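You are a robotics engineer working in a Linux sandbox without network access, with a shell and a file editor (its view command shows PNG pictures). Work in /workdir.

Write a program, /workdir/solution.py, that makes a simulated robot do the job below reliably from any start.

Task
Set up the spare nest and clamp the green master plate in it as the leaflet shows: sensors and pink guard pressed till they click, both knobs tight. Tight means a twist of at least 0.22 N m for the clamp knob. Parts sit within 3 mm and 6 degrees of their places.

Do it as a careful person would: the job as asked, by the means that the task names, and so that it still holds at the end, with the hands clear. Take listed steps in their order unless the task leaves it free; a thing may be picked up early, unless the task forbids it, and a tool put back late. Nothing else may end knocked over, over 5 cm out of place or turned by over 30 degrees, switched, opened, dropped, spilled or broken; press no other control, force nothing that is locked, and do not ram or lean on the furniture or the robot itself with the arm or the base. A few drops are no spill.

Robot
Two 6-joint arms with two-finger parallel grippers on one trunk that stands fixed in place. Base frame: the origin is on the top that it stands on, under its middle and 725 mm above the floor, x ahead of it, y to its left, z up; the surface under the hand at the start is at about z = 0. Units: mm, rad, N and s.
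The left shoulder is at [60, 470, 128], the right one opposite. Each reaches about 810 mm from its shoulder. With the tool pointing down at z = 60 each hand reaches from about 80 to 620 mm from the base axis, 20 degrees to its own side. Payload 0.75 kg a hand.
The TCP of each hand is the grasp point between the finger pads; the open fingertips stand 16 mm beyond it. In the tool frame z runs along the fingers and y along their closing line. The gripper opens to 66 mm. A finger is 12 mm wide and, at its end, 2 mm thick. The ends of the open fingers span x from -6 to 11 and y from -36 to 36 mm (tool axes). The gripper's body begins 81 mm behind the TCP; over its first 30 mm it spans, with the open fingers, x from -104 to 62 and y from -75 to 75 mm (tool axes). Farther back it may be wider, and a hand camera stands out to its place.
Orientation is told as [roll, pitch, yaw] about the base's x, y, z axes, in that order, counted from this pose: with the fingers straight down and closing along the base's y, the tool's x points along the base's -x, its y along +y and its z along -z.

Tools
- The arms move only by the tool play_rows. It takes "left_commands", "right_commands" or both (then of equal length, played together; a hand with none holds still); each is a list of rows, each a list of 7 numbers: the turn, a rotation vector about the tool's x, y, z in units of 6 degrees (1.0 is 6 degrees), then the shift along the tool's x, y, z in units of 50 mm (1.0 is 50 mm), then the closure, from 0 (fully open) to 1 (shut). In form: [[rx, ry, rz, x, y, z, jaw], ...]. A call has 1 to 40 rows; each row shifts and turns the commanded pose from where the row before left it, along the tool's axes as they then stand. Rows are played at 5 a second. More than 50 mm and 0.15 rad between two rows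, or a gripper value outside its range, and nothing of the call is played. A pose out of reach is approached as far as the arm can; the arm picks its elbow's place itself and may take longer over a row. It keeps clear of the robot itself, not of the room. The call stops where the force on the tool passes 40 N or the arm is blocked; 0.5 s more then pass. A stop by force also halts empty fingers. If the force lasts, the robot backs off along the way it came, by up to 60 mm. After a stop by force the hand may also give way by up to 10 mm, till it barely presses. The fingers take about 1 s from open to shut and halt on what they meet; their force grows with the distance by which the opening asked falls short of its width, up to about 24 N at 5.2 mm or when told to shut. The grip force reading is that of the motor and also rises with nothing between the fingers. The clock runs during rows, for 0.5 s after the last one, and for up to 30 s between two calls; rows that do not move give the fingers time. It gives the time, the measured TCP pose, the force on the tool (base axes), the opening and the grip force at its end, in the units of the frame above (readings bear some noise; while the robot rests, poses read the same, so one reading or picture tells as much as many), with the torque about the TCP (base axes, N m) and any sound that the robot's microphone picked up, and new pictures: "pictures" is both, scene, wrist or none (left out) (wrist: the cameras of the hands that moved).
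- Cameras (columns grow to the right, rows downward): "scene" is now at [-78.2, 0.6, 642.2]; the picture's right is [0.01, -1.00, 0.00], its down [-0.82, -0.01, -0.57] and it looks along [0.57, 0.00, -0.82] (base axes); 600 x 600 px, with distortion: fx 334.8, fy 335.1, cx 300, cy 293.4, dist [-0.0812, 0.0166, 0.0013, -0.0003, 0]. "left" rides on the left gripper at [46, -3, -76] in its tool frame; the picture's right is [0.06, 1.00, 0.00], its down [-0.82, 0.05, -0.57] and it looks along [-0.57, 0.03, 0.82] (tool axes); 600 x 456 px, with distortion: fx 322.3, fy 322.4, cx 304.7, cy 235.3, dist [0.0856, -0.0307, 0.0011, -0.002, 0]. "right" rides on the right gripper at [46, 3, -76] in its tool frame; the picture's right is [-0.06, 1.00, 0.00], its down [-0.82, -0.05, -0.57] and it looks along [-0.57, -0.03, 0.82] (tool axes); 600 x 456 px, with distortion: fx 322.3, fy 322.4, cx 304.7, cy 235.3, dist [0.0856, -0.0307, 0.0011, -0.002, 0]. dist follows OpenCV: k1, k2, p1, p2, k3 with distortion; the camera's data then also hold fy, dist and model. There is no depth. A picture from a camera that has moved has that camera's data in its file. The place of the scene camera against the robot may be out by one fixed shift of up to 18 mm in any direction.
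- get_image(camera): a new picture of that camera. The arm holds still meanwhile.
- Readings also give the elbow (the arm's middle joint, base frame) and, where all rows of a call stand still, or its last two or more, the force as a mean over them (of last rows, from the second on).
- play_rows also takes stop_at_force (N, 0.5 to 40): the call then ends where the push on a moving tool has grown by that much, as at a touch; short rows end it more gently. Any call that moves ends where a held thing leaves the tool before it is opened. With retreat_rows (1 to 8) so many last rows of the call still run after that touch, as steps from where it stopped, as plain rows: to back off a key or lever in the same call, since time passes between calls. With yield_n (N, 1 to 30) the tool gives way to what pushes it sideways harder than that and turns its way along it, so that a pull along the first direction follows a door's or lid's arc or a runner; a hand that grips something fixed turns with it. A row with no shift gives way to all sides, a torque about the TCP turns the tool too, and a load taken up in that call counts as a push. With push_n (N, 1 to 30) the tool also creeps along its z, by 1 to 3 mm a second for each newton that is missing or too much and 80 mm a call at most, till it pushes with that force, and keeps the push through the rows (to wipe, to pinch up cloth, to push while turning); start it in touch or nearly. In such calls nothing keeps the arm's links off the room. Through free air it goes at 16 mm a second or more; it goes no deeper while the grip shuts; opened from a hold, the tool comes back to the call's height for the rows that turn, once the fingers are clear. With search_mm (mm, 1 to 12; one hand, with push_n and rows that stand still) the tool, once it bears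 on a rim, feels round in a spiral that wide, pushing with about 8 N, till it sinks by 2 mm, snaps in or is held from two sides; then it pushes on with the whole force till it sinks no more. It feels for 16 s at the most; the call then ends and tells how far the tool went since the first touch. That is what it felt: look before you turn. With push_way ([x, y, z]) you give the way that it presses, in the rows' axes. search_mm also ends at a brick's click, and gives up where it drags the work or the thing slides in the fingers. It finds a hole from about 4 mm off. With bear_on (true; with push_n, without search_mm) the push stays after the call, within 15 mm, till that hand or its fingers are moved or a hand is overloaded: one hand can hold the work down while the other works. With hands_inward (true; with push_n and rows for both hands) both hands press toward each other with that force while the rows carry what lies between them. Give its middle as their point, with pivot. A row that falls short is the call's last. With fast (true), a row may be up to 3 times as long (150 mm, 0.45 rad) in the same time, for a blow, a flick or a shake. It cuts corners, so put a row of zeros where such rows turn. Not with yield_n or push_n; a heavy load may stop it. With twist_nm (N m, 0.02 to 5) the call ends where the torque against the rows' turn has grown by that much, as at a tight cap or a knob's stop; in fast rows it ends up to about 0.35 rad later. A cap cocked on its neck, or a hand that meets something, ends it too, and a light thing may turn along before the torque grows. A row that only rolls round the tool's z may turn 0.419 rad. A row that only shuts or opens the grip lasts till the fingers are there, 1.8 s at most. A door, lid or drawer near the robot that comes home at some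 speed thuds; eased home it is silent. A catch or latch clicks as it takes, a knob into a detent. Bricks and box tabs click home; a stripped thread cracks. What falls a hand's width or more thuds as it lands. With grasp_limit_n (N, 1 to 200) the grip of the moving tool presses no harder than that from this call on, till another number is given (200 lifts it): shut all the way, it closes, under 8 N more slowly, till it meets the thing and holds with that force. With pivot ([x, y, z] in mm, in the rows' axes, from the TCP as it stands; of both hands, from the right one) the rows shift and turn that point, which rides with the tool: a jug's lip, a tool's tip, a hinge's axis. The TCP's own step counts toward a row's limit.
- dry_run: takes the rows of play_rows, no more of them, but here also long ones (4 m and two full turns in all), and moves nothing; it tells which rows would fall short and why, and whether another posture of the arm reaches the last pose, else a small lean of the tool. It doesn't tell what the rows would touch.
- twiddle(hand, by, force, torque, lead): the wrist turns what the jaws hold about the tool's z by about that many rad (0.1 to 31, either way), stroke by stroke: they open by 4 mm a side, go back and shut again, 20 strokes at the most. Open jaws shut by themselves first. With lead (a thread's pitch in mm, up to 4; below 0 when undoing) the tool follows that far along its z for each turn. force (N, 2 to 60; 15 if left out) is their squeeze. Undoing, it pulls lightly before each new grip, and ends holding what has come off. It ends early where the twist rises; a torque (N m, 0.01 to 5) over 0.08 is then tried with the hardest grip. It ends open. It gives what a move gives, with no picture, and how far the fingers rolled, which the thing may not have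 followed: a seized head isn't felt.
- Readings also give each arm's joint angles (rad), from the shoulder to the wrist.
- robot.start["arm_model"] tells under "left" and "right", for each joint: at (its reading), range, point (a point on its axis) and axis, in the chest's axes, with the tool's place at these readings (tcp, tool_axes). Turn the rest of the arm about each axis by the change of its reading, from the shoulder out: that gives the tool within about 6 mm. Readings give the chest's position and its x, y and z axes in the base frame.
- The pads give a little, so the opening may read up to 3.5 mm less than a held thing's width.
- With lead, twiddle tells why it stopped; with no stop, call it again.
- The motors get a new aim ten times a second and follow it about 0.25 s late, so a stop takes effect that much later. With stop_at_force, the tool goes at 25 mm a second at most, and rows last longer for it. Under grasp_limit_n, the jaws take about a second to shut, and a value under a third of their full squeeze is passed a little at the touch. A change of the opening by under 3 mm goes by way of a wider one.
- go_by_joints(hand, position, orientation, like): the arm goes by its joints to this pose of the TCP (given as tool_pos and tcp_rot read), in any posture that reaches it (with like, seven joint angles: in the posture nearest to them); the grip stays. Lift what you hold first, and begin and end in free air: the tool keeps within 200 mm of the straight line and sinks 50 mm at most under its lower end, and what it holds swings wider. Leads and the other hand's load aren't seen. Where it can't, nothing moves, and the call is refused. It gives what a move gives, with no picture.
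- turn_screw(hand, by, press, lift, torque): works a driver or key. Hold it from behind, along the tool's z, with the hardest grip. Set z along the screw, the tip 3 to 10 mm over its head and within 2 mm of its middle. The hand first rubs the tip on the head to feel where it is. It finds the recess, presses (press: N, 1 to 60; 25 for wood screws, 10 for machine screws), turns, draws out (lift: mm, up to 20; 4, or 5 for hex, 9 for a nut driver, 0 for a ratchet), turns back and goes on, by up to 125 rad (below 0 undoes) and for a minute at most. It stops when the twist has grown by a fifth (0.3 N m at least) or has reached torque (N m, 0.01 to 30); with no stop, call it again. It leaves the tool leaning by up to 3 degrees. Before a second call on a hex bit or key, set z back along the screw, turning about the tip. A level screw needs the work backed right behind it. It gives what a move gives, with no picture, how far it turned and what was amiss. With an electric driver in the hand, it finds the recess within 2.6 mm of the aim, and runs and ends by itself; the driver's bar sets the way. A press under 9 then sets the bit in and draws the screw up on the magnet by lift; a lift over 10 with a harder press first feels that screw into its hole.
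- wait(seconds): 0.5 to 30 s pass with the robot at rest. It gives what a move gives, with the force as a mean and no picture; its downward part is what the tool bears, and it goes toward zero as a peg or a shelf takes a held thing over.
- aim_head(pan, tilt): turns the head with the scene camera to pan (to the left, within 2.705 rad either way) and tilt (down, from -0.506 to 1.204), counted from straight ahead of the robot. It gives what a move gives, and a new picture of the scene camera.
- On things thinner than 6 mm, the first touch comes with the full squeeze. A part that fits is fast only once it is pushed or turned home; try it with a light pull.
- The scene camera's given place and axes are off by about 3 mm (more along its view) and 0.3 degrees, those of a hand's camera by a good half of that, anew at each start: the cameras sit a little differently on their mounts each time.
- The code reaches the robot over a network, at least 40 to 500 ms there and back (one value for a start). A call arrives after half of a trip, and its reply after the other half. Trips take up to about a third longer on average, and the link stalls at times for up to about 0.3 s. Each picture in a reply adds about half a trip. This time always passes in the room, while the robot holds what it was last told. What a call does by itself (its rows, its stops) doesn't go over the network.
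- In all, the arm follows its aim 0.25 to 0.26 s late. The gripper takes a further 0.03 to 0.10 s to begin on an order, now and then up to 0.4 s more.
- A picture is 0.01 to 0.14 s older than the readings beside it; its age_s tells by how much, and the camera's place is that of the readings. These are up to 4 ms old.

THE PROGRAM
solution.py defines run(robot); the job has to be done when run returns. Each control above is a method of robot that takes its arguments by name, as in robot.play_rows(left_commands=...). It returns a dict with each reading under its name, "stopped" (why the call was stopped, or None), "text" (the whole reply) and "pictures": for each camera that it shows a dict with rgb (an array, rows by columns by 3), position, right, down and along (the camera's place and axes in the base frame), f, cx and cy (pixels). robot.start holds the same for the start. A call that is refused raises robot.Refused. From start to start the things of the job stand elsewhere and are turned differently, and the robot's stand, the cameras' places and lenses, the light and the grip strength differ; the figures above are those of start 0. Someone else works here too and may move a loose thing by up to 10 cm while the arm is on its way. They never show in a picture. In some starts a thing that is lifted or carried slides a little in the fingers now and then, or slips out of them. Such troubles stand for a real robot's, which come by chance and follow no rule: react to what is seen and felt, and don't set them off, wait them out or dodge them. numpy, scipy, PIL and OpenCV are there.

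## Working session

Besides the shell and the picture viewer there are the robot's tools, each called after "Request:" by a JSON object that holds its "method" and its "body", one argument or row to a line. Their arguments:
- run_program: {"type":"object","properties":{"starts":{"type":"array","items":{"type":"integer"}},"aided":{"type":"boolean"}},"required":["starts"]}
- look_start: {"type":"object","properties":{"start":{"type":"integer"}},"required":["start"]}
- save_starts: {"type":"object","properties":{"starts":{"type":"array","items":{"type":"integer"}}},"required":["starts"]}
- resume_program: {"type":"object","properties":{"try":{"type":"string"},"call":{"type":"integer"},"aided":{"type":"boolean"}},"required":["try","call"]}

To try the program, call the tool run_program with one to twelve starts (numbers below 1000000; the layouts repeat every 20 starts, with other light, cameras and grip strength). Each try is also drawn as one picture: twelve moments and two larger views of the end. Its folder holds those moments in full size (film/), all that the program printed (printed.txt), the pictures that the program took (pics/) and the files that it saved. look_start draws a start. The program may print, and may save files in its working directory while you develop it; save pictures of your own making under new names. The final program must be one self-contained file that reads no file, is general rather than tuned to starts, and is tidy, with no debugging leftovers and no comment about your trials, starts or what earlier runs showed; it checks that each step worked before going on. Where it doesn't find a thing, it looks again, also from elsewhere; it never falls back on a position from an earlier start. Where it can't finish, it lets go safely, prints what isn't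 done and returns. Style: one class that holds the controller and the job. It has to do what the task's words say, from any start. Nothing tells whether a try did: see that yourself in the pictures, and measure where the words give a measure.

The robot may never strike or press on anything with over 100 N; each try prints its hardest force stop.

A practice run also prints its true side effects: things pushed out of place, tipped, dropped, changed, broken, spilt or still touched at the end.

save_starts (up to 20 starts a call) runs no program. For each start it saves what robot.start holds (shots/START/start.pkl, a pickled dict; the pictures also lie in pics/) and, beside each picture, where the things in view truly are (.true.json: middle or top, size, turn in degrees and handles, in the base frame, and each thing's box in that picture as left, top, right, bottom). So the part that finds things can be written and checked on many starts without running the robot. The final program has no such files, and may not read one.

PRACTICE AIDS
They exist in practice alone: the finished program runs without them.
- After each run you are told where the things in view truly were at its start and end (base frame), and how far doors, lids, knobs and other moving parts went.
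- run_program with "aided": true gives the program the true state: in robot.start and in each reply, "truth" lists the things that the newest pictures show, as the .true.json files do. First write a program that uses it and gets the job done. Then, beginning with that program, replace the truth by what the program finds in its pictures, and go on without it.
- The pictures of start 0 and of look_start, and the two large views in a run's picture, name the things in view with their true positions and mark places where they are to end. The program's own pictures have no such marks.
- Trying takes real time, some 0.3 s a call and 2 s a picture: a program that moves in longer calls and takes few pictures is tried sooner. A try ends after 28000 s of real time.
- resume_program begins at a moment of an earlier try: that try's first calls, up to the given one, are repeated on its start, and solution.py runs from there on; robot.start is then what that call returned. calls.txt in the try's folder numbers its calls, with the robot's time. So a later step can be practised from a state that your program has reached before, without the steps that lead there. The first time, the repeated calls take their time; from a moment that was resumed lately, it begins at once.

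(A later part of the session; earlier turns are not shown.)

```bash
cd /workdir && sed -n 1,330p src/n_handle.py
```

```text
    # ------------------------------------------------------------------------ planning

    def strain(self, hand, tools):
        """How awkward each tool pose is for the arm; infinite where it cannot work."""
        shoulder = self.arms[hand].shoulder + self.arms[hand].errors[9:12]
        q, above = joints_for(shoulder, tools), joints_for(shoulder - APPROACH * UP, tools)
        reached = ((np.minimum(q, above) > JOINT_LOW) & (np.maximum(q, above) < JOINT_HIGH)).all(-1)
        at_back = reached & (tools[:, 0, 3] > self.sill - 250)
        reached[at_back] = sill_gap(self.sill, shift(z=APPROACH) @ tools[at_back]) > 12
        lean = np.arccos(np.clip(-tools[:, 2, 2], -1, 1))
        body_radius = np.linalg.norm(tools[:, :2] @ [0, 0, -85, 1] - shoulder[:2], axis=1)
        cost = (2.5 * lean ** 2 + 8 * tools[:, 2, 1] ** 2 + 4 * np.maximum(1.0 - q[:, 2], 0) ** 2
                + 0.03 * q[:, 5] ** 2 + 0.3 * q[:, 3] ** 2 + np.clip((180 - body_radius) / 10, 0, 3))
        for mishap in (tool for which, tool in self.mishaps if which == hand):
            apart = np.linalg.norm(tools[:, :3, 3] - mishap[:3, 3], axis=1) / 120
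            turned_by = np.linalg.norm(tools[:, :3, :3] - mishap[:3, :3], axis=(1, 2)) / 0.6
            cost += 0.7 * np.exp(-apart ** 2 - turned_by ** 2)
        return np.where(reached, cost, np.inf)

    @staticmethod
    def crowding(relief, tools, widths, rubbing_cost):
        """A cost for things near the gripper at each pose; infinite where it would hit one."""
        room = headroom(relief.near, tools, BODY_POINTS)
        cost = np.clip(1 - room / 25, 0, 1)
        cost[room < 5] = np.where(headroom(relief.close, tools[room < 5], BODY_POINTS) > 4, TIGHT_COST, np.inf)
        for width in set(widths):
            chosen = np.flatnonzero((widths == width) & np.isfinite(cost))
            open_fingers = finger_points(min(width + FINGER_PLAY, FULL_OPENING))
            cost[chosen] += 0.6 * meets(relief.near, tools[chosen], open_fingers) + 0.4 * (headroom(relief.wide, tools[chosen], BODY_POINTS) < 12)
            for heights, fingers, fee in ((relief.close, np.r_[open_fingers, finger_points(width + 4)], rubbing_cost),
                                          (relief.close, finger_points(width + 4), 4), (relief.exact, finger_points(width + 2), 7),
                                          (relief.core, finger_points(width + 2), 9), (relief.core, finger_points(width - 2), np.inf)):
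                chosen = chosen[np.isfinite(cost[chosen])]
                chosen = chosen[meets(heights, tools[chosen], fingers)]
                cost[chosen] += fee
        return cost

    def grasp_costs(self, kind, poses, skews, relief, rubbing_cost=np.inf):
        """The cost of each grasp at each pose, by (pose, symmetry, grasp, hand).

        At a skew, the wide open fingers swivel a narrow part into line as they shut.
        """
        poses = np.array([swivelled(kind, pose, skew) for pose, skew in zip(poses, skews)])
        tools = (poses[:, None] @ kind.symmetries)[:, :, None] @ np.array([grasp.tool for grasp in kind.grasps])
        chosen = np.nonzero((tools[..., 2, 2] < -np.cos(1.1)) & (np.abs(tools[..., 2, 1]) < 0.3))
        costs = np.full((*tools.shape[:3], len(HANDS)), np.inf)
        strains = np.stack([self.strain(hand, tools[chosen]) for hand in HANDS], -1)
        reached = np.isfinite(strains).any(1)
        chosen = tuple(index[reached] for index in chosen)
        widths, own_costs = np.array([(grasp.width, grasp.cost) for grasp in kind.grasps])[chosen[2]].T
        skews = np.abs(skews)[chosen[0]]
        own_costs = own_costs / 2 + np.where(skews > 0, np.where(widths < 25, SKEW_COST + 2 * skews, np.inf), 0)
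        widths[skews > 0] = FULL_OPENING - FINGER_PLAY
        costs[chosen] = strains[reached] + (self.crowding(relief, tools[chosen], widths, rubbing_cost) + own_costs)[:, None]
        return costs

    def free_spots(self, relief):
        """Roomy spots on the bench: between the arms, and in front of each."""
        room = RELIEF_CELL * cv2.distanceTransform((relief.close <= 0).astype(np.uint8), cv2.DIST_L2, 3)
        spots = []
        for low, high in (((110, -90), (240, 90)), ((200, -480), (440, -140)), ((110, -330), (260, -90)), ((110, 90), (260, 300))):
            grid = np.stack(np.meshgrid(*(np.arange(a, b + 1, 10.0) for a, b in zip(low, high))), -1).reshape(-1, 2)
            free = np.minimum(sample(room, (grid - RELIEF_CORNER) / RELIEF_CELL),
                              distance(PLATE_SPACE, carry(inverse(self.nest.pose), np.c_[grid, np.ones(len(grid))])))
            best = np.argmax(np.minimum(free, 110) - 0.1 * np.linalg.norm(grid - grid.mean(0), axis=1))
            spots.append((grid[best], free[best]))
        return spots

    def plan(self, part, seats=(), but=()):
        """The first leg of the easiest way to get the part to the first seat, or with no seats out of the way.

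        The way may lead through rests on the bench and through the other seats, to change hands or grips.
        """
        kind, relief = KINDS[part.kind], relief_of(self.things(part, *but))
        places = [(part.pose, np.inf)] + [(seat.pose, REGRASP_COST * (seat is not seats[0])) for seat in seats]
        for spot, free in self.free_spots(relief) if part.kind != "plate" else ():
            for rest, cost in kind.rests:
                radius = np.linalg.norm(carry(rest, kind.shape.hull)[:, :2], axis=1).max()
                yaws = [0] if kind.is_round and abs(rest[2, 2]) > 0.9 else np.arange(12) * np.pi / (12 if kind.spins == 2 else 6)
                if free > radius + 12 and (seats or np.linalg.norm(spot - part.pose[:2, 3]) > 90):
                    places += [(shift(*spot) @ turn(z=yaw) @ rest, REGRASP_COST + cost) for yaw in yaws]
        poses, fees = (np.array(column) for column in zip(*places))
        index = np.arange(len(poses))
        is_seat, is_end = (index > 0) & (index <= len(seats)), index == 1 if seats else index > 0
        skews = span(0.6 * (not kind.is_round and part.kind != "plate"), 0.3)
        costs = self.grasp_costs(kind, poses, np.zeros(len(poses)), relief)
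        firsts = self.grasp_costs(kind, [part.pose] * len(skews), skews, relief, RUBBING_COST)
        taking = np.r_[[firsts.min((0, 1))], costs[1:].min(1)].reshape(len(poses), -1)
        unfit = [abs(grasp.tool[2, 2]) < np.cos(kind.seat_lean) or grasp.cost > POOR_GRIP_COST for grasp in kind.grasps]
        setting = np.where(is_seat[:, None], np.where(np.repeat(unfit, len(HANDS)), np.inf, 2 * taking), taking)
        to_go = np.where(is_end, 0.0, np.inf)
        for _ in range(4):
            onward = setting + (fees + to_go)[:, None]
            to_go = np.where(is_end, 0.0, (taking + onward.min(0)).min(1))
        choice = np.argmin(taking[0] + onward.min(0))
        place, (grasp, hand) = np.argmin(onward[:, choice]), divmod(choice, len(HANDS))
        skew, symmetry = divmod(np.argmin(firsts[:, :, grasp, hand]), len(kind.symmetries))
        return SimpleNamespace(cost=to_go[0], first_cost=taking[0, choice] if np.isfinite(to_go[0]) else np.inf,
                               part=part, hand=HANDS[hand], grasp=kind.grasps[grasp], skew=skews[skew],
                               start=part.pose @ kind.symmetries[symmetry],
                               goal=poses[place] @ kind.symmetries[np.argmin(costs[place, :, grasp, hand])],
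                               seats=seats, seat=seats[place - 1] if is_seat[place] else None, is_last=is_end[place])

    # ------------------------------------------------------------------------ measuring

    def around(self, point, *but):
        """The things that could hide something at this point."""
        held = [SimpleNamespace(shape=arm.held.shape, pose=self.tool(hand) @ arm.grip) for hand, arm in self.arms.items() if arm.held]
        near = [thing for thing in self.things(*but) if distance(thing.shape, carry(inverse(thing.pose), point)) < 120]
        return held + near

    def measure(self, view, part, reach):
        """Refits a standing part that lies within reach of where it is thought to be."""
        kind = KINDS[part.kind]
        middle = carry(part.pose, kind.middle)
        upright_and_round = kind.is_round and abs(part.pose[2, 2]) > 0.99
        shifts, turns = span(reach, max(reach / 12, 0.7)), 0 if upright_and_round else span(0.02 * reach, 0.05)
        fit = best_fit([view], part.shape, part.pose, part.spread, middle, self.around(middle, part), (shifts, shifts, 0, 0, 0, turns))
        if is_reversed(view, part, fit.pose, self.around(middle, part)):
            fit.pose = fit.pose @ BACKWARDS
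        self.note('measure', view, part, fit)
        return fit

    def measure_rack(self, view):
        """Refits the rack in a near view, which places it better than the scene camera does."""
        rack = next(thing for thing in self.furniture if thing.kind == "rack")
        fit = best_fit([view], RACK, rack.pose, [5, 5, 0.1, 1e-3, 1e-3, 0.01], rack.pose[:3, 3], self.things(rack),
                       (span(8, 2), span(8, 2), 0, 0, 0, 0), count=2)
        self.note('rack', view, rack, fit)
        if fit.share > 0.65 and fit.count > 30 and distance(RACK, carry(inverse(rack.pose), view.pose[:3, 3])) < 320:
            rack.pose = fit.pose

    def measure_held(self, hand, view):
        """Refits the held part, which can slide and pitch between the pads; tells whether it was recognised."""
        arm = self.arms[hand]
        in_tool = seen_from(view, inverse(self.tool(hand)) @ view.pose)
        spread = np.array([1.0, 0.2, 1.0, 0.004, 0.03, 0.004])
        searches = [(span(6, 1), 0, span(8, 1), 0, span(0.3, 0.03), 0), (span(12, 1.5), 0, span(15, 1.5), 0, span(0.9, 0.05), 0)]
        if arm.held.kind == "plate":
            spread = np.array([1.0, 0.5, 1.0, 0.03, 0.03, 0.05])
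            searches = [(0, 0, span(3, 1), span(limit, limit / 6), span(limit, limit / 6), span(limit, limit / 8)) for limit in (0.13, 0.4)]
        for ranges, least in zip(searches, (0.42, 0.5)):
            fit = best_fit([in_tool], arm.held.shape, arm.grip, spread, PADS, (), ranges)
            if np.abs(fit.step / spread).max() > 2:
                fit = fit_shape([in_tool], arm.held.shape, fit.pose, spread, PADS)
            self.note('held', in_tool, arm.held, fit)
            if fit.share > least and fit.count > 15:
                arm.grip = fit.pose
                if is_reversed(in_tool, arm.held, fit.pose):
                    arm.grip = fit.pose @ BACKWARDS
                    raise RuntimeError("the finger is held end for end")
                return True
        return False

    def seen_seat(self, view, seat):
        """How this view's measure of the nest or, for the guard, of the plate moves the seat."""
        bearer = next(part for part in self.parts if part.kind == "plate") if seat.kind == "guard" else self.nest
        point, shifts = seat.pose[:3, 3], span(4, 1)
        fit = best_fit([view], bearer.shape, bearer.pose, [1.5] * 3 + [0.004] * 3, point, self.around(point, bearer),
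                       (shifts, shifts, shifts, 0, 0, 0), count=2)
        self.note('nest', view, bearer, fit)
        trusted = fit.share > 0.55 and fit.count > 30 and np.linalg.norm(fit.step[:3]) < 1.5 + fit.count / 25
        return fit.pose @ inverse(bearer.pose) if trusted else np.eye(4)

    # ------------------------------------------------------------------------ handling

    def find_again(self, plan):
        """Looks at the part from just above the planned grasp, and gives it as it lies now."""
        kind, view = KINDS[plan.part.kind], self.look(plan.hand)
        self.measure_rack(view)
        fit = self.measure(view, plan.part, 15)
        if fit.share > (0.58 if np.linalg.norm(fit.step[:3]) < 3 else 0.72) * kind.clarity and fit.count > 28:
            plan.part.pose, plan.part.range, plan.part.quality = fit.pose, 0.0, max(plan.part.quality, fit.share)
        elif kind.name == "plate":
            self.forget(plan.part)
        else:
            plan.part.range = np.inf
        self.observe(plan.hand, view)
        plan.part.range = 200.0
        for part in self.loose_parts(kind.name):
            poses = part.pose @ kind.symmetries
            gaps = [np.linalg.norm(carry(pose, kind.shape.hull) - carry(plan.start, kind.shape.hull), axis=1).max() for pose in poses]
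            if min(gaps) < (45 if kind.name == "plate" else 20):
                part.pose = poses[np.argmin(gaps)]
                return part
        raise RuntimeError(f"the {kind.name} no longer lies as it did")

    def sidestepped(self, part, tool, opening):
        """The grasp, shifted along its closing line as far as things beside the part demand."""
        relief, fingers, sidesteps = relief_of(self.things(part)), finger_points(opening), span(7.5, 1.5)
        tools = np.array([tool @ shift(y=sidestep) for sidestep in sidesteps])
        rubbing = sum(fee * meets(heights, tools, fingers) for heights, fee in ((relief.close, 1), (relief.exact, 2), (relief.core, 4)))
        tool = tools[np.argmin(rubbing + sidesteps ** 2 / 25)]
        if headroom(relief.core, tool[None], fingers)[0] < -3:
            raise RuntimeError(f"something is in the way of the {part.kind}")
        return tool

    def take(self, plan):
        hand, arm = plan.hand, self.arms[plan.hand]
        self.park(OTHER[hand])
        self.last_seen, arm.jaw = plan.start[:3, 3], 0.0
        kind, opening = KINDS[plan.part.kind], FULL_OPENING if plan.skew else min(plan.grasp.width + FINGER_PLAY, FULL_OPENING)
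        self.travel(hand, shift(z=APPROACH) @ swivelled(kind, plan.start, plan.skew) @ plan.grasp.tool)
        part = self.find_again(plan)
        goal = self.sidestepped(part, swivelled(kind, part.pose, plan.skew) @ plan.grasp.tool, opening)
        arm.jaw = 1 - opening / FULL_OPENING
        self.approach(hand, goal, PADS, 8, 1.5)
        if self.sink(hand, goal, PADS)["stopped"]:
            raise RuntimeError(f"the fingers met something beside the {part.kind}")
        self.settle(hand, goal, PADS, 1.5, 1.6)
        self.note('pre', hand, self.miss(hand, goal, PADS))
        self.set_opening(hand, 0, rest=2)
        part.range = np.inf
        if not -5 < arm.opening - plan.grasp.width < 2.5 + 25 * abs(plan.skew):
            raise RuntimeError(f"the fingers closed to {arm.opening:.0f} mm on the {part.kind}")
        slid = difference(inverse(self.tool(hand) @ shift(*PADS)) @ goal @ shift(*PADS), np.eye(4)) * [1, 0, 1, 0, 1, 0]
        arm.held, arm.grip = part, nudged(shift(*PADS), slid) @ inverse(plan.grasp.tool @ shift(*PADS))

    def lift(self, hand, height=APPROACH, pace=20):
        self.glide(hand, shift(z=height) @ self.tool(hand), pace)

    def foot(self, hand):
        """The middle of the held part's lower end, in tool axes."""
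        arm = self.arms[hand]
        ends = carry(arm.grip, [[0, 0, 0], 2 * KINDS[arm.held.kind].middle])
        return ends[np.argmin(carry(self.tool(hand), ends)[:, 2])]

    def release(self, hand, pose):
        """Lets go of the part, which is to stay at this pose."""
        arm = self.arms[hand]
        arm.held.pose, arm.held.spread, arm.held.range, arm.held = pose, RESTING, np.inf, None
        self.last_seen = pose[:3, 3]
        self.set_opening(hand, arm.opening + FINGER_PLAY, [at_ease(arm.q)], rest=4)
        self.lift(hand)

    def set_down(self, hand, goal):
        arm = self.arms[hand]
        self.travel(hand, shift(z=45) @ goal @ inverse(arm.grip))
        self.measure_held(hand, self.look(hand))
        tool = goal @ inverse(arm.grip)
        tool[2, 3] -= min(carry(tool, finger_points(arm.opening + FINGER_PLAY))[:, 2].min(), 0)
        self.glide(hand, shift(z=9) @ tool)
        self.sink(hand, shift(z=-3) @ tool, carry(arm.grip, KINDS[arm.held.kind].middle))
        self.release(hand, goal)

    def get_rid_of(self, hand):
        """Sets the held part on the bench, as near to one of its rests as this grip can turn it."""
        arm = self.arms[hand]
        kind, relief = KINDS[arm.held.kind], relief_of(self.things())
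        if kind.name == "plate":
            return self.set_down(hand, arm.held.pose)
        hull, options = carry(arm.grip, kind.shape.hull), []
        for spot, free in self.free_spots(relief):
            tools = np.array([reaching(arm.shoulder, [*spot, 0], bank, roll) @ turn(y=pitch)
                              for bank in (0, 0.3) for roll in span(2.7, 0.45) for pitch in span(1.0, 0.1)])
            tools[:, 2, 3] -= headroom(0 * relief.exact, tools, np.r_[hull, finger_points(arm.opening + FINGER_PLAY)])
            ups = (tools @ arm.grip)[:, 2, :3]
            tipping = np.min([np.arccos(np.clip(np.cos(np.arccos(ups[:, 2]) - np.arccos(rest[2, 2])) if kind.is_round else np.abs(ups @ rest[2, :3]), -1, 1))
                              + 0.05 * cost for rest, cost in kind.rests], 0)
            costs = self.strain(hand, tools) + 8 * tipping + 0.1 * max(80 - free, 0) + 20 * (headroom(relief.near, tools, BODY_POINTS) < 5)
            options.append((costs.min(), tools[costs.argmin()] @ arm.grip))
        self.set_down(hand, min(options, key=lambda option: option[0])[1])

    # ------------------------------------------------------------------------ seating

    def insert(self, hand, seat, goal):
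        """Feels the held part into its seat; goal is the seat's pose as this grip needs it.

        A part that bears on the rim drifts aside as the arm presses, so each try aims against the last drift.
        """
        arm, mouth, doubts = self.arms[hand], KINDS[seat.kind].mouth, 0
        drift, seat.is_tried = unit(goal[:2, 3] - arm.shoulder[:2]), True
        self.travel(hand, shift(z=mouth + 36) @ goal @ inverse(arm.grip))
        for attempt in range(8):
            view = self.look(hand)
            doubts += not self.measure_held(hand, view)
            tool, foot = self.seen_seat(view, seat) @ goal @ inverse(arm.grip), self.foot(hand)
            if doubts > 2 or not self.reaches(hand, tool, -0.1):
                break
            aside = shift(*1.5 * (attempt > 1) * spokes(5)[2 * attempt % 5, :2] - 0.7 * drift)
            self.approach(hand, aside @ shift(z=mouth) @ tool, foot, 5, 0.6 if seat.kind == "knob" else 0.8)
            self.note('at', 'above', hand, tool, foot)
            if seat.kind == "knob":
                self.sink(hand, aside @ shift(z=mouth - 5) @ tool, foot)
                if self.start_thread(hand):
                    return
            else:
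                self.sink(hand, aside @ shift(z=mouth - 6) @ tool, foot, stir=min(2 + 0.5 * attempt, 3.2))
                self.note('at', 'stirred', hand, tool, foot)
                offset = -self.miss(hand, aside @ tool, foot)
                if offset[2] > mouth - 2.5:
                    drift = np.clip(offset[:2], -3.5, 3.5)
                elif (self.press_home if seat.kind in CLICKING else self.slide_home)(hand, tool, foot):
                    return
                else:
                    doubts += 1.5 * (seat.kind in CLICKING)
            self.lift(hand, mouth + 32 + self.miss(hand, tool, foot)[2])
        arm.held.quality = DOUBTFUL
        raise RuntimeError(f"the {seat.kind} did not go into its seat")

    def press_home(self, hand, tool, foot):
        """Presses a part that has entered its seat, harder each time; tells whether it has clicked."""
        arm = self.arms[hand]
        self.sink(hand, shift(z=-3) @ tool, foot, stir=1.0, turns=1)
        for force in (12, 20, 28):
            if not self.has_clicked and np.hypot(*self.miss(hand, tool, foot)[:2]) < 8:
                self.play(hand, [], rest=8, push_n=force, push_way=(-self.tool(hand)[2, :3]).tolist())
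                arm.aim = at_ease(arm.q)
                self.note('at', 'pressed %d' % self.has_clicked, hand, tool, foot)
        return self.has_clicked

    def slide_home(self, hand, tool, foot):
        """Lowers a part that has entered its seat as far as it goes; tells whether it can be let go there."""
        stalls = 0
        while stalls < 2:
            height = -self.miss(hand, tool, foot)[2]
            if height > 30 and not stalls:
                self.sink(hand, shift(z=height - 16) @ tool, foot, stir=1.0, turns=1)
            else:
                self.sink(hand, shift(z=max(height - 14, -3)) @ tool, foot, stir=1.0 + stalls, turns=1 + stalls)
            self.note('at', 'pushed', hand, tool, foot)
            lower = -self.miss(hand, tool, foot)[2]
            stalls += lower > height - 5
            if lower < (2.0, 4.5, 7.0)[stalls]:
                return True
        return False

    def roll(self, hand, angle, opening=0.0, pace=0.41, **options):
        """Sets the fingers and rolls the wrist to this angle; gives the reason of a stop, or an empty text."""
```

```bash
cd /workdir && sed -n 330,420p src/n_handle.py && cat src/o_search.py
```

```text
        """Sets the fingers and rolls the wrist to this angle; gives the reason of a stop, or an empty text."""
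        arm = self.arms[hand]
        jaw, count = float(1 - opening / FULL_OPENING), int(abs(angle - arm.aim[5]) / pace) + 1
        rows = [[0, 0, float((angle - arm.aim[5]) / count / np.radians(6)), 0, 0, 0, jaw]] * count
        reply = self.robot.play_rows(**{hand + "_commands": [[0.0] * 6 + [jaw]] * (jaw != arm.jaw) + rows}, **options)
        self.take_readings(reply)
        arm.jaw, arm.aim = jaw, at_ease(arm.q) if reply["stopped"] else np.r_[arm.aim[:5], angle]
        return reply["stopped"] or ""

    def start_thread(self, hand):
        """Turns the knob that bears on its stud; tells whether it then resists the turn or a light pull."""
        arm = self.arms[hand]
        if self.roll(hand, ROLL_LIMIT, twist_nm=KNOB_TWIST):
            return True
        before = self.tool(hand)
        self.follow(hand, np.linspace(arm.q, self.joints(hand, shift(z=11) @ before), 4)[1:], in_touch=True)
        self.play(hand, [], rest=2)
        self.note('at', 'pulled', hand, before, (0, 0, 0))
        return self.tool(hand)[2, 3] - before[2, 3] < 6

    def tighten(self, hand, seat):
        """Screws the started knob down, stroke by stroke, till the twist stops a fast stroke and then a slow one."""
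        arm = self.arms[hand]
        knob, arm.held, is_down = arm.held, None, False
        knob.pose = seat.pose
        self.play(hand, [at_ease(arm.q)])
        for _ in range(16):
            self.roll(hand, 0.0 if is_down else -ROLL_LIMIT, opening=48)
            centred = shift(*seat.pose[:3, 3] + KNOB_GRIP * UP) @ turn(z=heading(self.tool(hand) @ TOOL_DOWN)) @ TOOL_DOWN
            if np.linalg.norm(self.miss(hand, centred, (0, 0, 0))[:3] * [1, 1, 0.5]) > 3:
                self.glide(hand, centred)
            angle, pace = (0.6, 0.025) if is_down else (ROLL_LIMIT, 0.41)
            is_tight = "torque" in self.roll(hand, angle, pace=pace, twist_nm=KNOB_TWIST)
            self.note('stroke', hand, seat, 0.0 if is_down else -ROLL_LIMIT, is_tight)
            if arm.opening < 20:
                break
            if is_down and is_tight:
                arm.held = knob
                return
            is_down = is_tight
        raise RuntimeError("the knob did not get tight")

    def measure_seated(self, hand, part, seat, rise=4):
        """Refits a part that is thought to be in this seat, or up to so much higher."""
        view = self.look(hand)
        kind, expected = KINDS[part.kind], self.seen_seat(view, seat) @ part.pose
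        middle, tilts = carry(expected, kind.middle), 0.004 if kind.name == "plate" else 0.03
        fit = best_fit([view], part.shape, expected, [1, 1, rise / 2, tilts, tilts, 0.02], middle, self.around(middle, part),
                       (span(2, 1), span(2, 1), np.arange(-4, rise + 1), 0, 0, 0))
        scene = scene_of(view, self.arms[hand].tint, self.bench, [])
        account_for(scene, self.things(part))
        fit.share *= min(agreement(scene, kind, fit.pose)[1] + 0.45, 1)
        self.note('sits', view, part, fit)
        fit.is_home = (fit.share > 0.55 * kind.clarity and fit.count > 15 and np.linalg.norm(fit.step[:2]) < 2.8
                       and -3.5 < fit.step[2] < 2.5 and np.linalg.norm(fit.step[3:5]) < 0.06
                       and not is_reversed(view, part, fit.pose, [self.nest]))
        return fit

    def move(self, plan):
        """Carries out one leg of a plan, and checks a part that has reached its own seat."""
        hand, seat, self.has_clicked = plan.hand, plan.seat, False
        self.note('plan', plan)
        self.take(plan)
        part = self.arms[hand].held
        is_on_stud = seat and seat.kind == "knob" and np.linalg.norm(part.pose[:3, 3] - seat.pose[:3, 3]) < 10
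        if not (is_on_stud and self.start_thread(hand)):
            self.lift(hand)
            self.measure_held(hand, self.look(hand))
            if not seat:
                return self.set_down(hand, plan.goal)
            self.insert(hand, seat, plan.goal)
        if seat.kind == "knob":
            self.tighten(hand, seat)
        self.release(hand, plan.goal)
        for attempt in range(3):
            if attempt:
                self.look_over(plan.goal[:3, 3], 170, [hand], whim=1.0)
            if self.measure_seated(hand, part, seat).is_home or seat.kind in CLICKING:
                seat.part = part if plan.is_last else None
                return
        part.spread, part.quality = LEANING, DOUBTFUL
        raise RuntimeError(f"the {seat.kind} does not sit in its seat")

    # ------------------------------------------------------------------------ searching

    def supports(self):
        return [thing for thing in self.things() if thing.kind in ("nest", "rack", "plate") or self.seat_of(thing)]

    def seat_of(self, part):
        return next((seat for step in self.steps for seat in step if seat.part is part), None)

    def loose_parts(self, *kinds):
        return [part for part in self.things() if part.kind in (kinds or KINDS) and not self.seat_of(part)]

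    def open_seats(self):
        return [seat for step in self.steps for seat in step if not seat.part]

    def lacking(self, least=SURE):
        """The kinds of which fewer parts are known, as surely as this, than seats are open."""
        wanted = [seat.kind for seat in self.open_seats()]
        return {kind for kind in wanted if sum(part.quality > least for part in self.loose_parts(kind)) < wanted.count(kind)}

    def forget(self, part):
        self.parts = [other for other in self.parts if other is not part]

    def overview(self):
        """A picture of the scene camera with both arms out of the way, and the bench's tint in it."""
        for hand in HANDS:
            self.park(hand)
        view = view_of(self.robot.get_image(camera="scene")["pictures"]["scene"], self.scene_pose)
        return view, np.median(bench_tint(view, self.nest), 0)

    def find_furniture(self):
        """Finds the bench, the rack and the plate on its rails, and adds what stands fixed."""
        view, tint = self.overview()
        blue = ~widened(~colour_masks(view, tint)["bench"], 3)
        _, labels, sizes, _ = cv2.connectedComponentsWithStats(blue.astype(np.uint8))
        ground = at_height(view, np.argwhere(blue & (sizes[labels, 4] > 400))[:, ::-1], 0)[:, :2]
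        bench = np.array([np.maximum(ground.min(0), [10, -700]), np.minimum(ground.max(0), [800, 700])])
        bases = [(arm.shoulder + arm.errors[9:12]) * [1, 1, 0] for arm in self.arms.values()]
        middle = np.mean([arm.errors[9:11] for arm in self.arms.values()], 0)
        fixed = [thing_of("pole", POLE, shift(*middle)), thing_of("wall", WALL, shift(bench[1, 0] + 8))]
        self.sill = bench[1, 0] + 8 - SILL_DEPTH
        fixed += [thing_of("base", ARM_BASE, shift(*base)) for base in bases]
        scene = scene_of(view, tint, bench, [])
        account_for(scene, self.furniture + fixed)
        rack, plate = find_large(scene, RACK, 24, [0.5, 0.002, 0.002]), find_large(scene, SHAPES["plate"], 48, [18, 0.002, 0.002])
        self.note('large', view, rack, plate)
        if min(rack.share, plate.share) < 0.35:
            raise RuntimeError("the scene camera did not find the rack and the plate")
        self.furniture += fixed + [thing_of(name, shape, fit.pose @ shift(z=-fit.pose[2, 3]))
                                   for name, shape, fit in (("rack", RACK, rack), ("rails", RAILS, plate))]
        self.parts, self.bench, self.last_seen = [thing_of("plate", SHAPES["plate"], plate.pose, RAISED)], bench, rack.pose[:3, 3] - [120, 0, 0]

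    def find_plate(self):
        view, tint = self.overview()
        scene = scene_of(view, tint, self.bench, [])
        account_for(scene, [])
        fit = find_fallen_plate(scene)
        self.note('large', view, fit)
        if fit.share < 0.45:
            raise RuntimeError("the scene camera did not find the plate")
        self.parts.append(thing_of("plate", SHAPES["plate"], fit.pose, RAISED))

    def look_over(self, point, reach, hands=HANDS, whim=0.0):
        """Brings the hand that is best placed for it to where its camera has the point in clear view; gives that hand."""
        relief, options = relief_of(self.things()), []
        for hand in hands:
            arm = self.arms[hand]
            target = carry(arm.mount, [0, -0.2 * reach, reach])
            tools = np.array([reaching(arm.shoulder, point, lean, roll) @ shift(*-target)
                              for lean in np.arange(-0.4, 0.65, 0.1) for roll in span(2.7, 0.3)])
            costs = 0.3 * self.strain(hand, shift(z=-APPROACH) @ tools) + 100 * (unit((tools @ arm.mount)[:, :3, 3] - point)[:, 2] - 0.9) ** 2
            costs += 0.1 * np.abs(joints_for(arm.shoulder, tools)[:, 5] - arm.q[5]) + 0.2 * (hand != self.hand)
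            costs += whim * np.tile(self.dice.random(19), 11) + 0.001 * np.linalg.norm(point - arm.shoulder)
            costs[headroom(np.maximum(relief.wide, np.float32(CLUTTER_HEIGHT - 20)), tools, np.r_[finger_points(FULL_OPENING), BODY_POINTS]) < 20] = np.inf
            options.append((costs.min(), hand, tools[costs.argmin()]))
        cost, hand, tool = min(options, key=lambda option: option[0])
        if np.isinf(cost):
            return self.look_over(point, reach + 50, hands, whim) if reach < 300 else None
        self.park(OTHER[hand])
        self.arms[hand].jaw = 0.0
        self.travel(hand, tool)
        return hand

    def examine(self, point, reach, whim=0.0):
        hand = self.look_over(point, reach, whim=whim)
        if hand:
            view = self.look(hand)
            self.measure_rack(view)
            self.observe(hand, view, on_nest=distance(NEST, carry(inverse(self.nest.pose), point)) < 40)

    def look_into(self, seat):
        """Looks whether a part that the hand has lost is in its seat."""
        kind = KINDS[seat.kind]
        hand, part = self.look_over(carry(seat.pose, kind.middle), 170, whim=1.0), thing_of(kind.name, kind.shape, seat.pose, RAISED)
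        fit = hand and self.measure_seated(hand, part, seat, rise=10)
        if fit and fit.share > 0.75 * kind.clarity and fit.count > 28:
            part.pose = fit.pose
            self.parts.append(part)
            if fit.is_home and kind.name != "knob" and (self.has_clicked or kind.name not in CLICKING):
                seat.part = part

    def surplus(self):
        """The kinds of which more parts are known than seats are open."""
        wanted = [seat.kind for seat in self.open_seats()]
        return {part.kind for part in self.loose_parts() if len(self.loose_parts(part.kind)) > wanted.count(part.kind)}

    def unexplained_spots(self):
        """Where the scene camera shows something that no known thing accounts for, and that could be a lacking part."""
        view, tint = self.overview()
        scene = scene_of(view, tint, self.bench, [])
        allowed = scene.over_bench
        for _ in range(20):
            account_for(scene, self.things())
            seed, width = widest_patch(scene, self.lacking(0), allowed)
            if not width:
                break
            allowed = allowed & (np.linalg.norm(scene.grid - seed, axis=-1) * scene.scale > 45)
            yield at_height(view, [seed], 15)[0] * [1, 1, 0]

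    def doubtful_spots(self):
        """Where a part is not known for sure, or could be a lacking part of the same colour."""
        examined = []
        for _ in range(14):
            colours = {KINDS[kind].colour for kind in self.lacking(0)}
            middles = [carry(part.pose, KINDS[part.kind].middle) for part in self.loose_parts()
                       if part.quality <= SURE or part.kind in self.surplus() and KINDS[part.kind].colour in colours]
            middles = [middle for middle in middles if all(np.linalg.norm(middle - point) > 25 for point in examined)]
            examined += middles[:1]
            yield from middles[:1]

    def all_spots(self):
        """A grid over the bench, outward from where a part was last seen."""
        corner = self.last_seen[:2] + self.dice.uniform(-85, 85, 2)
        grid = np.stack(np.meshgrid(corner[0] + span(680, 170), corner[1] + span(1190, 170)), -1).reshape(-1, 2)
        grid = grid[((grid > self.bench[0] - 20) & (grid < self.bench[1] + 20)).all(1)].clip(self.bench[0] + 80, self.bench[1] - 80)
        yield from sorted(np.c_[grid, np.zeros(len(grid))], key=lambda point: np.linalg.norm(point - self.last_seen))

    def search(self, laps):
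        """Looks over the bench, at the likely spots first and from new sides in each lap, till no part is lacking."""
        for lap in range(laps):
            for seat in self.open_seats():
                if seat.is_tried and seat.kind in self.lacking(0) and not self.in_the_way(seat):
                    self.look_into(seat)
            spots = chain([self.last_seen * [1, 1, 0]], self.unexplained_spots(), carry(self.nest.pose, corners(0, 0, 0, 60, 80)),
                          self.all_spots() if lap % 2 else ())
            while self.lacking(0) and self.has_time and (point := next(spots, None)) is not None:
                self.examine(point, 280 if lap % 4 < 2 else 230, whim=min(lap, 1))
            for point in self.doubtful_spots():
                self.examine(point, 190, whim=min(lap, 1))
            if not self.lacking(0) or not self.has_time:
                return
            for part in self.loose_parts():
                part.range = np.inf

    def observe(self, hand, view, on_nest=False):
        """Brings the list of loose parts up to date with a view; on_nest also seeks grey parts on the nest."""
        scene = scene_of(view, self.arms[hand].tint, self.bench, self.supports())
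        if on_nest:
            scene.odd = odd_patches(view, scene.colours, self.nest) & ~union(silhouettes(view, self.supports()[1:]).values(), view.free)
        doubtful = []
        for part in self.loose_parts():
            kind = KINDS[part.kind]
            middle = carry(part.pose, kind.middle)
            reach = np.linalg.norm(middle - view.pose[:3, 3])
            if part.kind == "plate" or reach > 380 or sample(view.free, project(view, middle[None]))[0] < 1:
                continue
            account_for(scene, self.things(part))
            in_view, coloured, _ = agreement(scene, kind, part.pose)
            if in_view > 0.5 and coloured < 0.15:
                self.forget(part)
            elif in_view > 0.8 and reach / in_view < 1.15 * part.range and (part.spread is not WEDGED or np.isinf(part.range)):
                scene.news[kind.colour] |= scene.colours[kind.colour]
                again = fit_part(scene, kind, part.pose, part.spread)
                if again.quality > 0.9 or again.quality > part.quality:
                    vars(part).update(vars(again))
                if again.quality <= 0.9:
                    doubtful.append((part, again.quality))
        for part, _ in doubtful:
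            self.forget(part)
        account_for(scene, self.things())
        self.parts += new_parts(scene, {seat.kind: 1.0 if seat.kind in self.lacking() else 0.5
                                        for seat in self.open_seats() if seat.kind != "plate"})
        for part, quality in doubtful:
            part.quality = (part.quality + quality) / 2
            if part.quality > 0.6 and agreement(scene, KINDS[part.kind], part.pose)[0] > 0.6:
                self.parts.append(part)
        for seat in self.open_seats() if on_nest else ():
            if seat.is_tried and KINDS[seat.kind].colour == "grey" and seat.kind in self.lacking():
                self.parts += hidden_parts(scene, KINDS[seat.kind], seat.pose)
        for part in sorted(self.loose_parts(), key=lambda part: part.quality):
            if part.quality <= SURE and part.kind in self.surplus() - self.lacking():
                self.forget(part)
        self.note('observed', view)

    # ------------------------------------------------------------------------ the job

    def in_the_way(self, seat):
        """The loose parts that lie on the seat or, for the plate, where it would cover them."""
        shape, pose = (PLATE_SPACE, self.nest.pose) if seat.kind == "plate" else (KINDS[seat.kind].shape, seat.pose)
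        return [part for part in self.loose_parts()
                if part.kind != "plate" and distance(shape, carry(inverse(pose) @ part.pose, KINDS[part.kind].points)).min() < 3]

    def next_move(self, seats):
        """The plan for the hardest of these seats, or for a part that has to make way first."""
        plans = []
        for seat in seats:
            parts, alike = self.in_the_way(seat), [other for other in seats if other.kind == seat.kind]
            if parts and (parts[0].kind != seat.kind or seat.kind == "knob"):
                return self.with_room(self.plan(parts[0], [seat] * (parts[0].kind == seat.kind)))
            spare = [other for other in alike if other is not seat and seat.kind in ("pin", "post") and not self.in_the_way(other)]
            parts = parts or sorted(self.loose_parts(seat.kind), key=lambda part: -part.quality)[:len(alike)]
            plans.append(min((self.plan(part, [seat, *spare]) for part in parts), key=lambda plan: plan.cost))
        return self.with_room(max(plans, key=lambda plan: plan.cost if plan.first_cost < TIGHT_COST else -plan.cost))

    def with_room(self, plan):
        """The plan itself or, where loose parts hem its part in, a plan that takes one of those away."""
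        if plan.first_cost < TIGHT_COST:
            return plan
        others = sorted((part for part in self.loose_parts() if part is not plan.part and part.kind != "plate"),
                        key=lambda part: np.linalg.norm(part.pose[:3, 3] - plan.part.pose[:3, 3]))
        for count, other in enumerate(others[:6], 1):
            if self.plan(plan.part, plan.seats, others[:count]).first_cost < TIGHT_COST:
                return min(plan, self.plan(other), key=lambda option: option.first_cost)
        return plan

    def advance(self):
        """Does the next thing that the job needs; tells whether there is more that can be done."""
        if not self.nest:
            for hand in HANDS:
                self.park(hand)
            self.find_nest()
        for hand in HANDS:
            if self.arms[hand].tint is None:
                self.calibrate(hand)
        if self.bench is None:
            self.find_furniture()
        if "plate" in self.lacking(0):
            self.find_plate()
        seats = next(filter(None, ([seat for seat in step if not seat.part] for step in self.steps)))
        needed = {seat.kind for seat in seats}
        if self.lacking(0) - (self.not_found - needed):
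            self.search(laps=4 if self.lacking(0) & needed and self.not_found else 2)
            if self.lacking(0) & needed & self.not_found:
                return False
            self.not_found = self.lacking(0)
            return True
        plan = self.next_move(seats)
        self.second_looks = (self.second_looks + 1) % 3 if plan.part.quality <= SURE and plan.part.kind != "plate" else 0
        if self.second_looks:
            plan.part.range = np.inf
            self.examine(carry(plan.part.pose, KINDS[plan.part.kind].middle), 190, whim=1.0)
            return True
        if np.isinf(plan.cost):
            self.examine(plan.start[:3, 3], 200, whim=1.0)
            raise RuntimeError(f"there is no way to move the {plan.part.kind}")
        self.move(plan)
        return bool(self.open_seats())

    def free_hand(self):
        """After a setback: gets the hand that moved last empty and clear. What cannot be lifted is let go."""
        hand, arm = self.hand, self.arms[self.hand]
        if arm.held and (arm.opening < 3 or self.is_caught):
            self.last_seen = carry(self.tool(hand) @ arm.grip, KINDS[arm.held.kind].middle)
            self.forget(arm.held)
            arm.held = None
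        if not arm.held and (arm.jaw == 1 or self.is_caught):
            self.set_opening(hand, arm.opening + FINGER_PLAY, rest=4)
        self.is_caught = True
        if self.tool(hand)[2, 3] < 150:
            self.lift(hand, 35, pace=5)
        self.is_caught = False
        if arm.held:
            self.get_rid_of(hand)

    def run(self):
        going_on, troubled = True, False
        while (going_on or troubled) and len(self.mishaps) < MOST_SETBACKS + 3:
            try:
                if troubled:
                    self.free_hand()
                    going_on, troubled = len(self.mishaps) < MOST_SETBACKS, False
                else:
                    going_on = self.has_time and self.advance()
            except Exception as setback:
                self.note('setback', setback)
                print(f"Setback: {setback}")
                self.mishaps.append((self.hand, self.tool(self.hand)))
                troubled = True
        self.finish()

    def finish(self):
        for hand in HANDS:
            try:
                self.set_opening(hand, FULL_OPENING)
                self.arms[hand].held = None
                self.park(hand)
            except (RuntimeError, self.robot.Refused) as setback:
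                print(f"The {hand} arm is not parked: {setback}")
        left = [seat.kind for seat in self.open_seats()] if self.steps else ["all steps"]
        print("Not done: " + ", ".join(left) if left else "The nest is set up and the plate is clamped.")


def run(robot):
    NestJob(robot).run()
```

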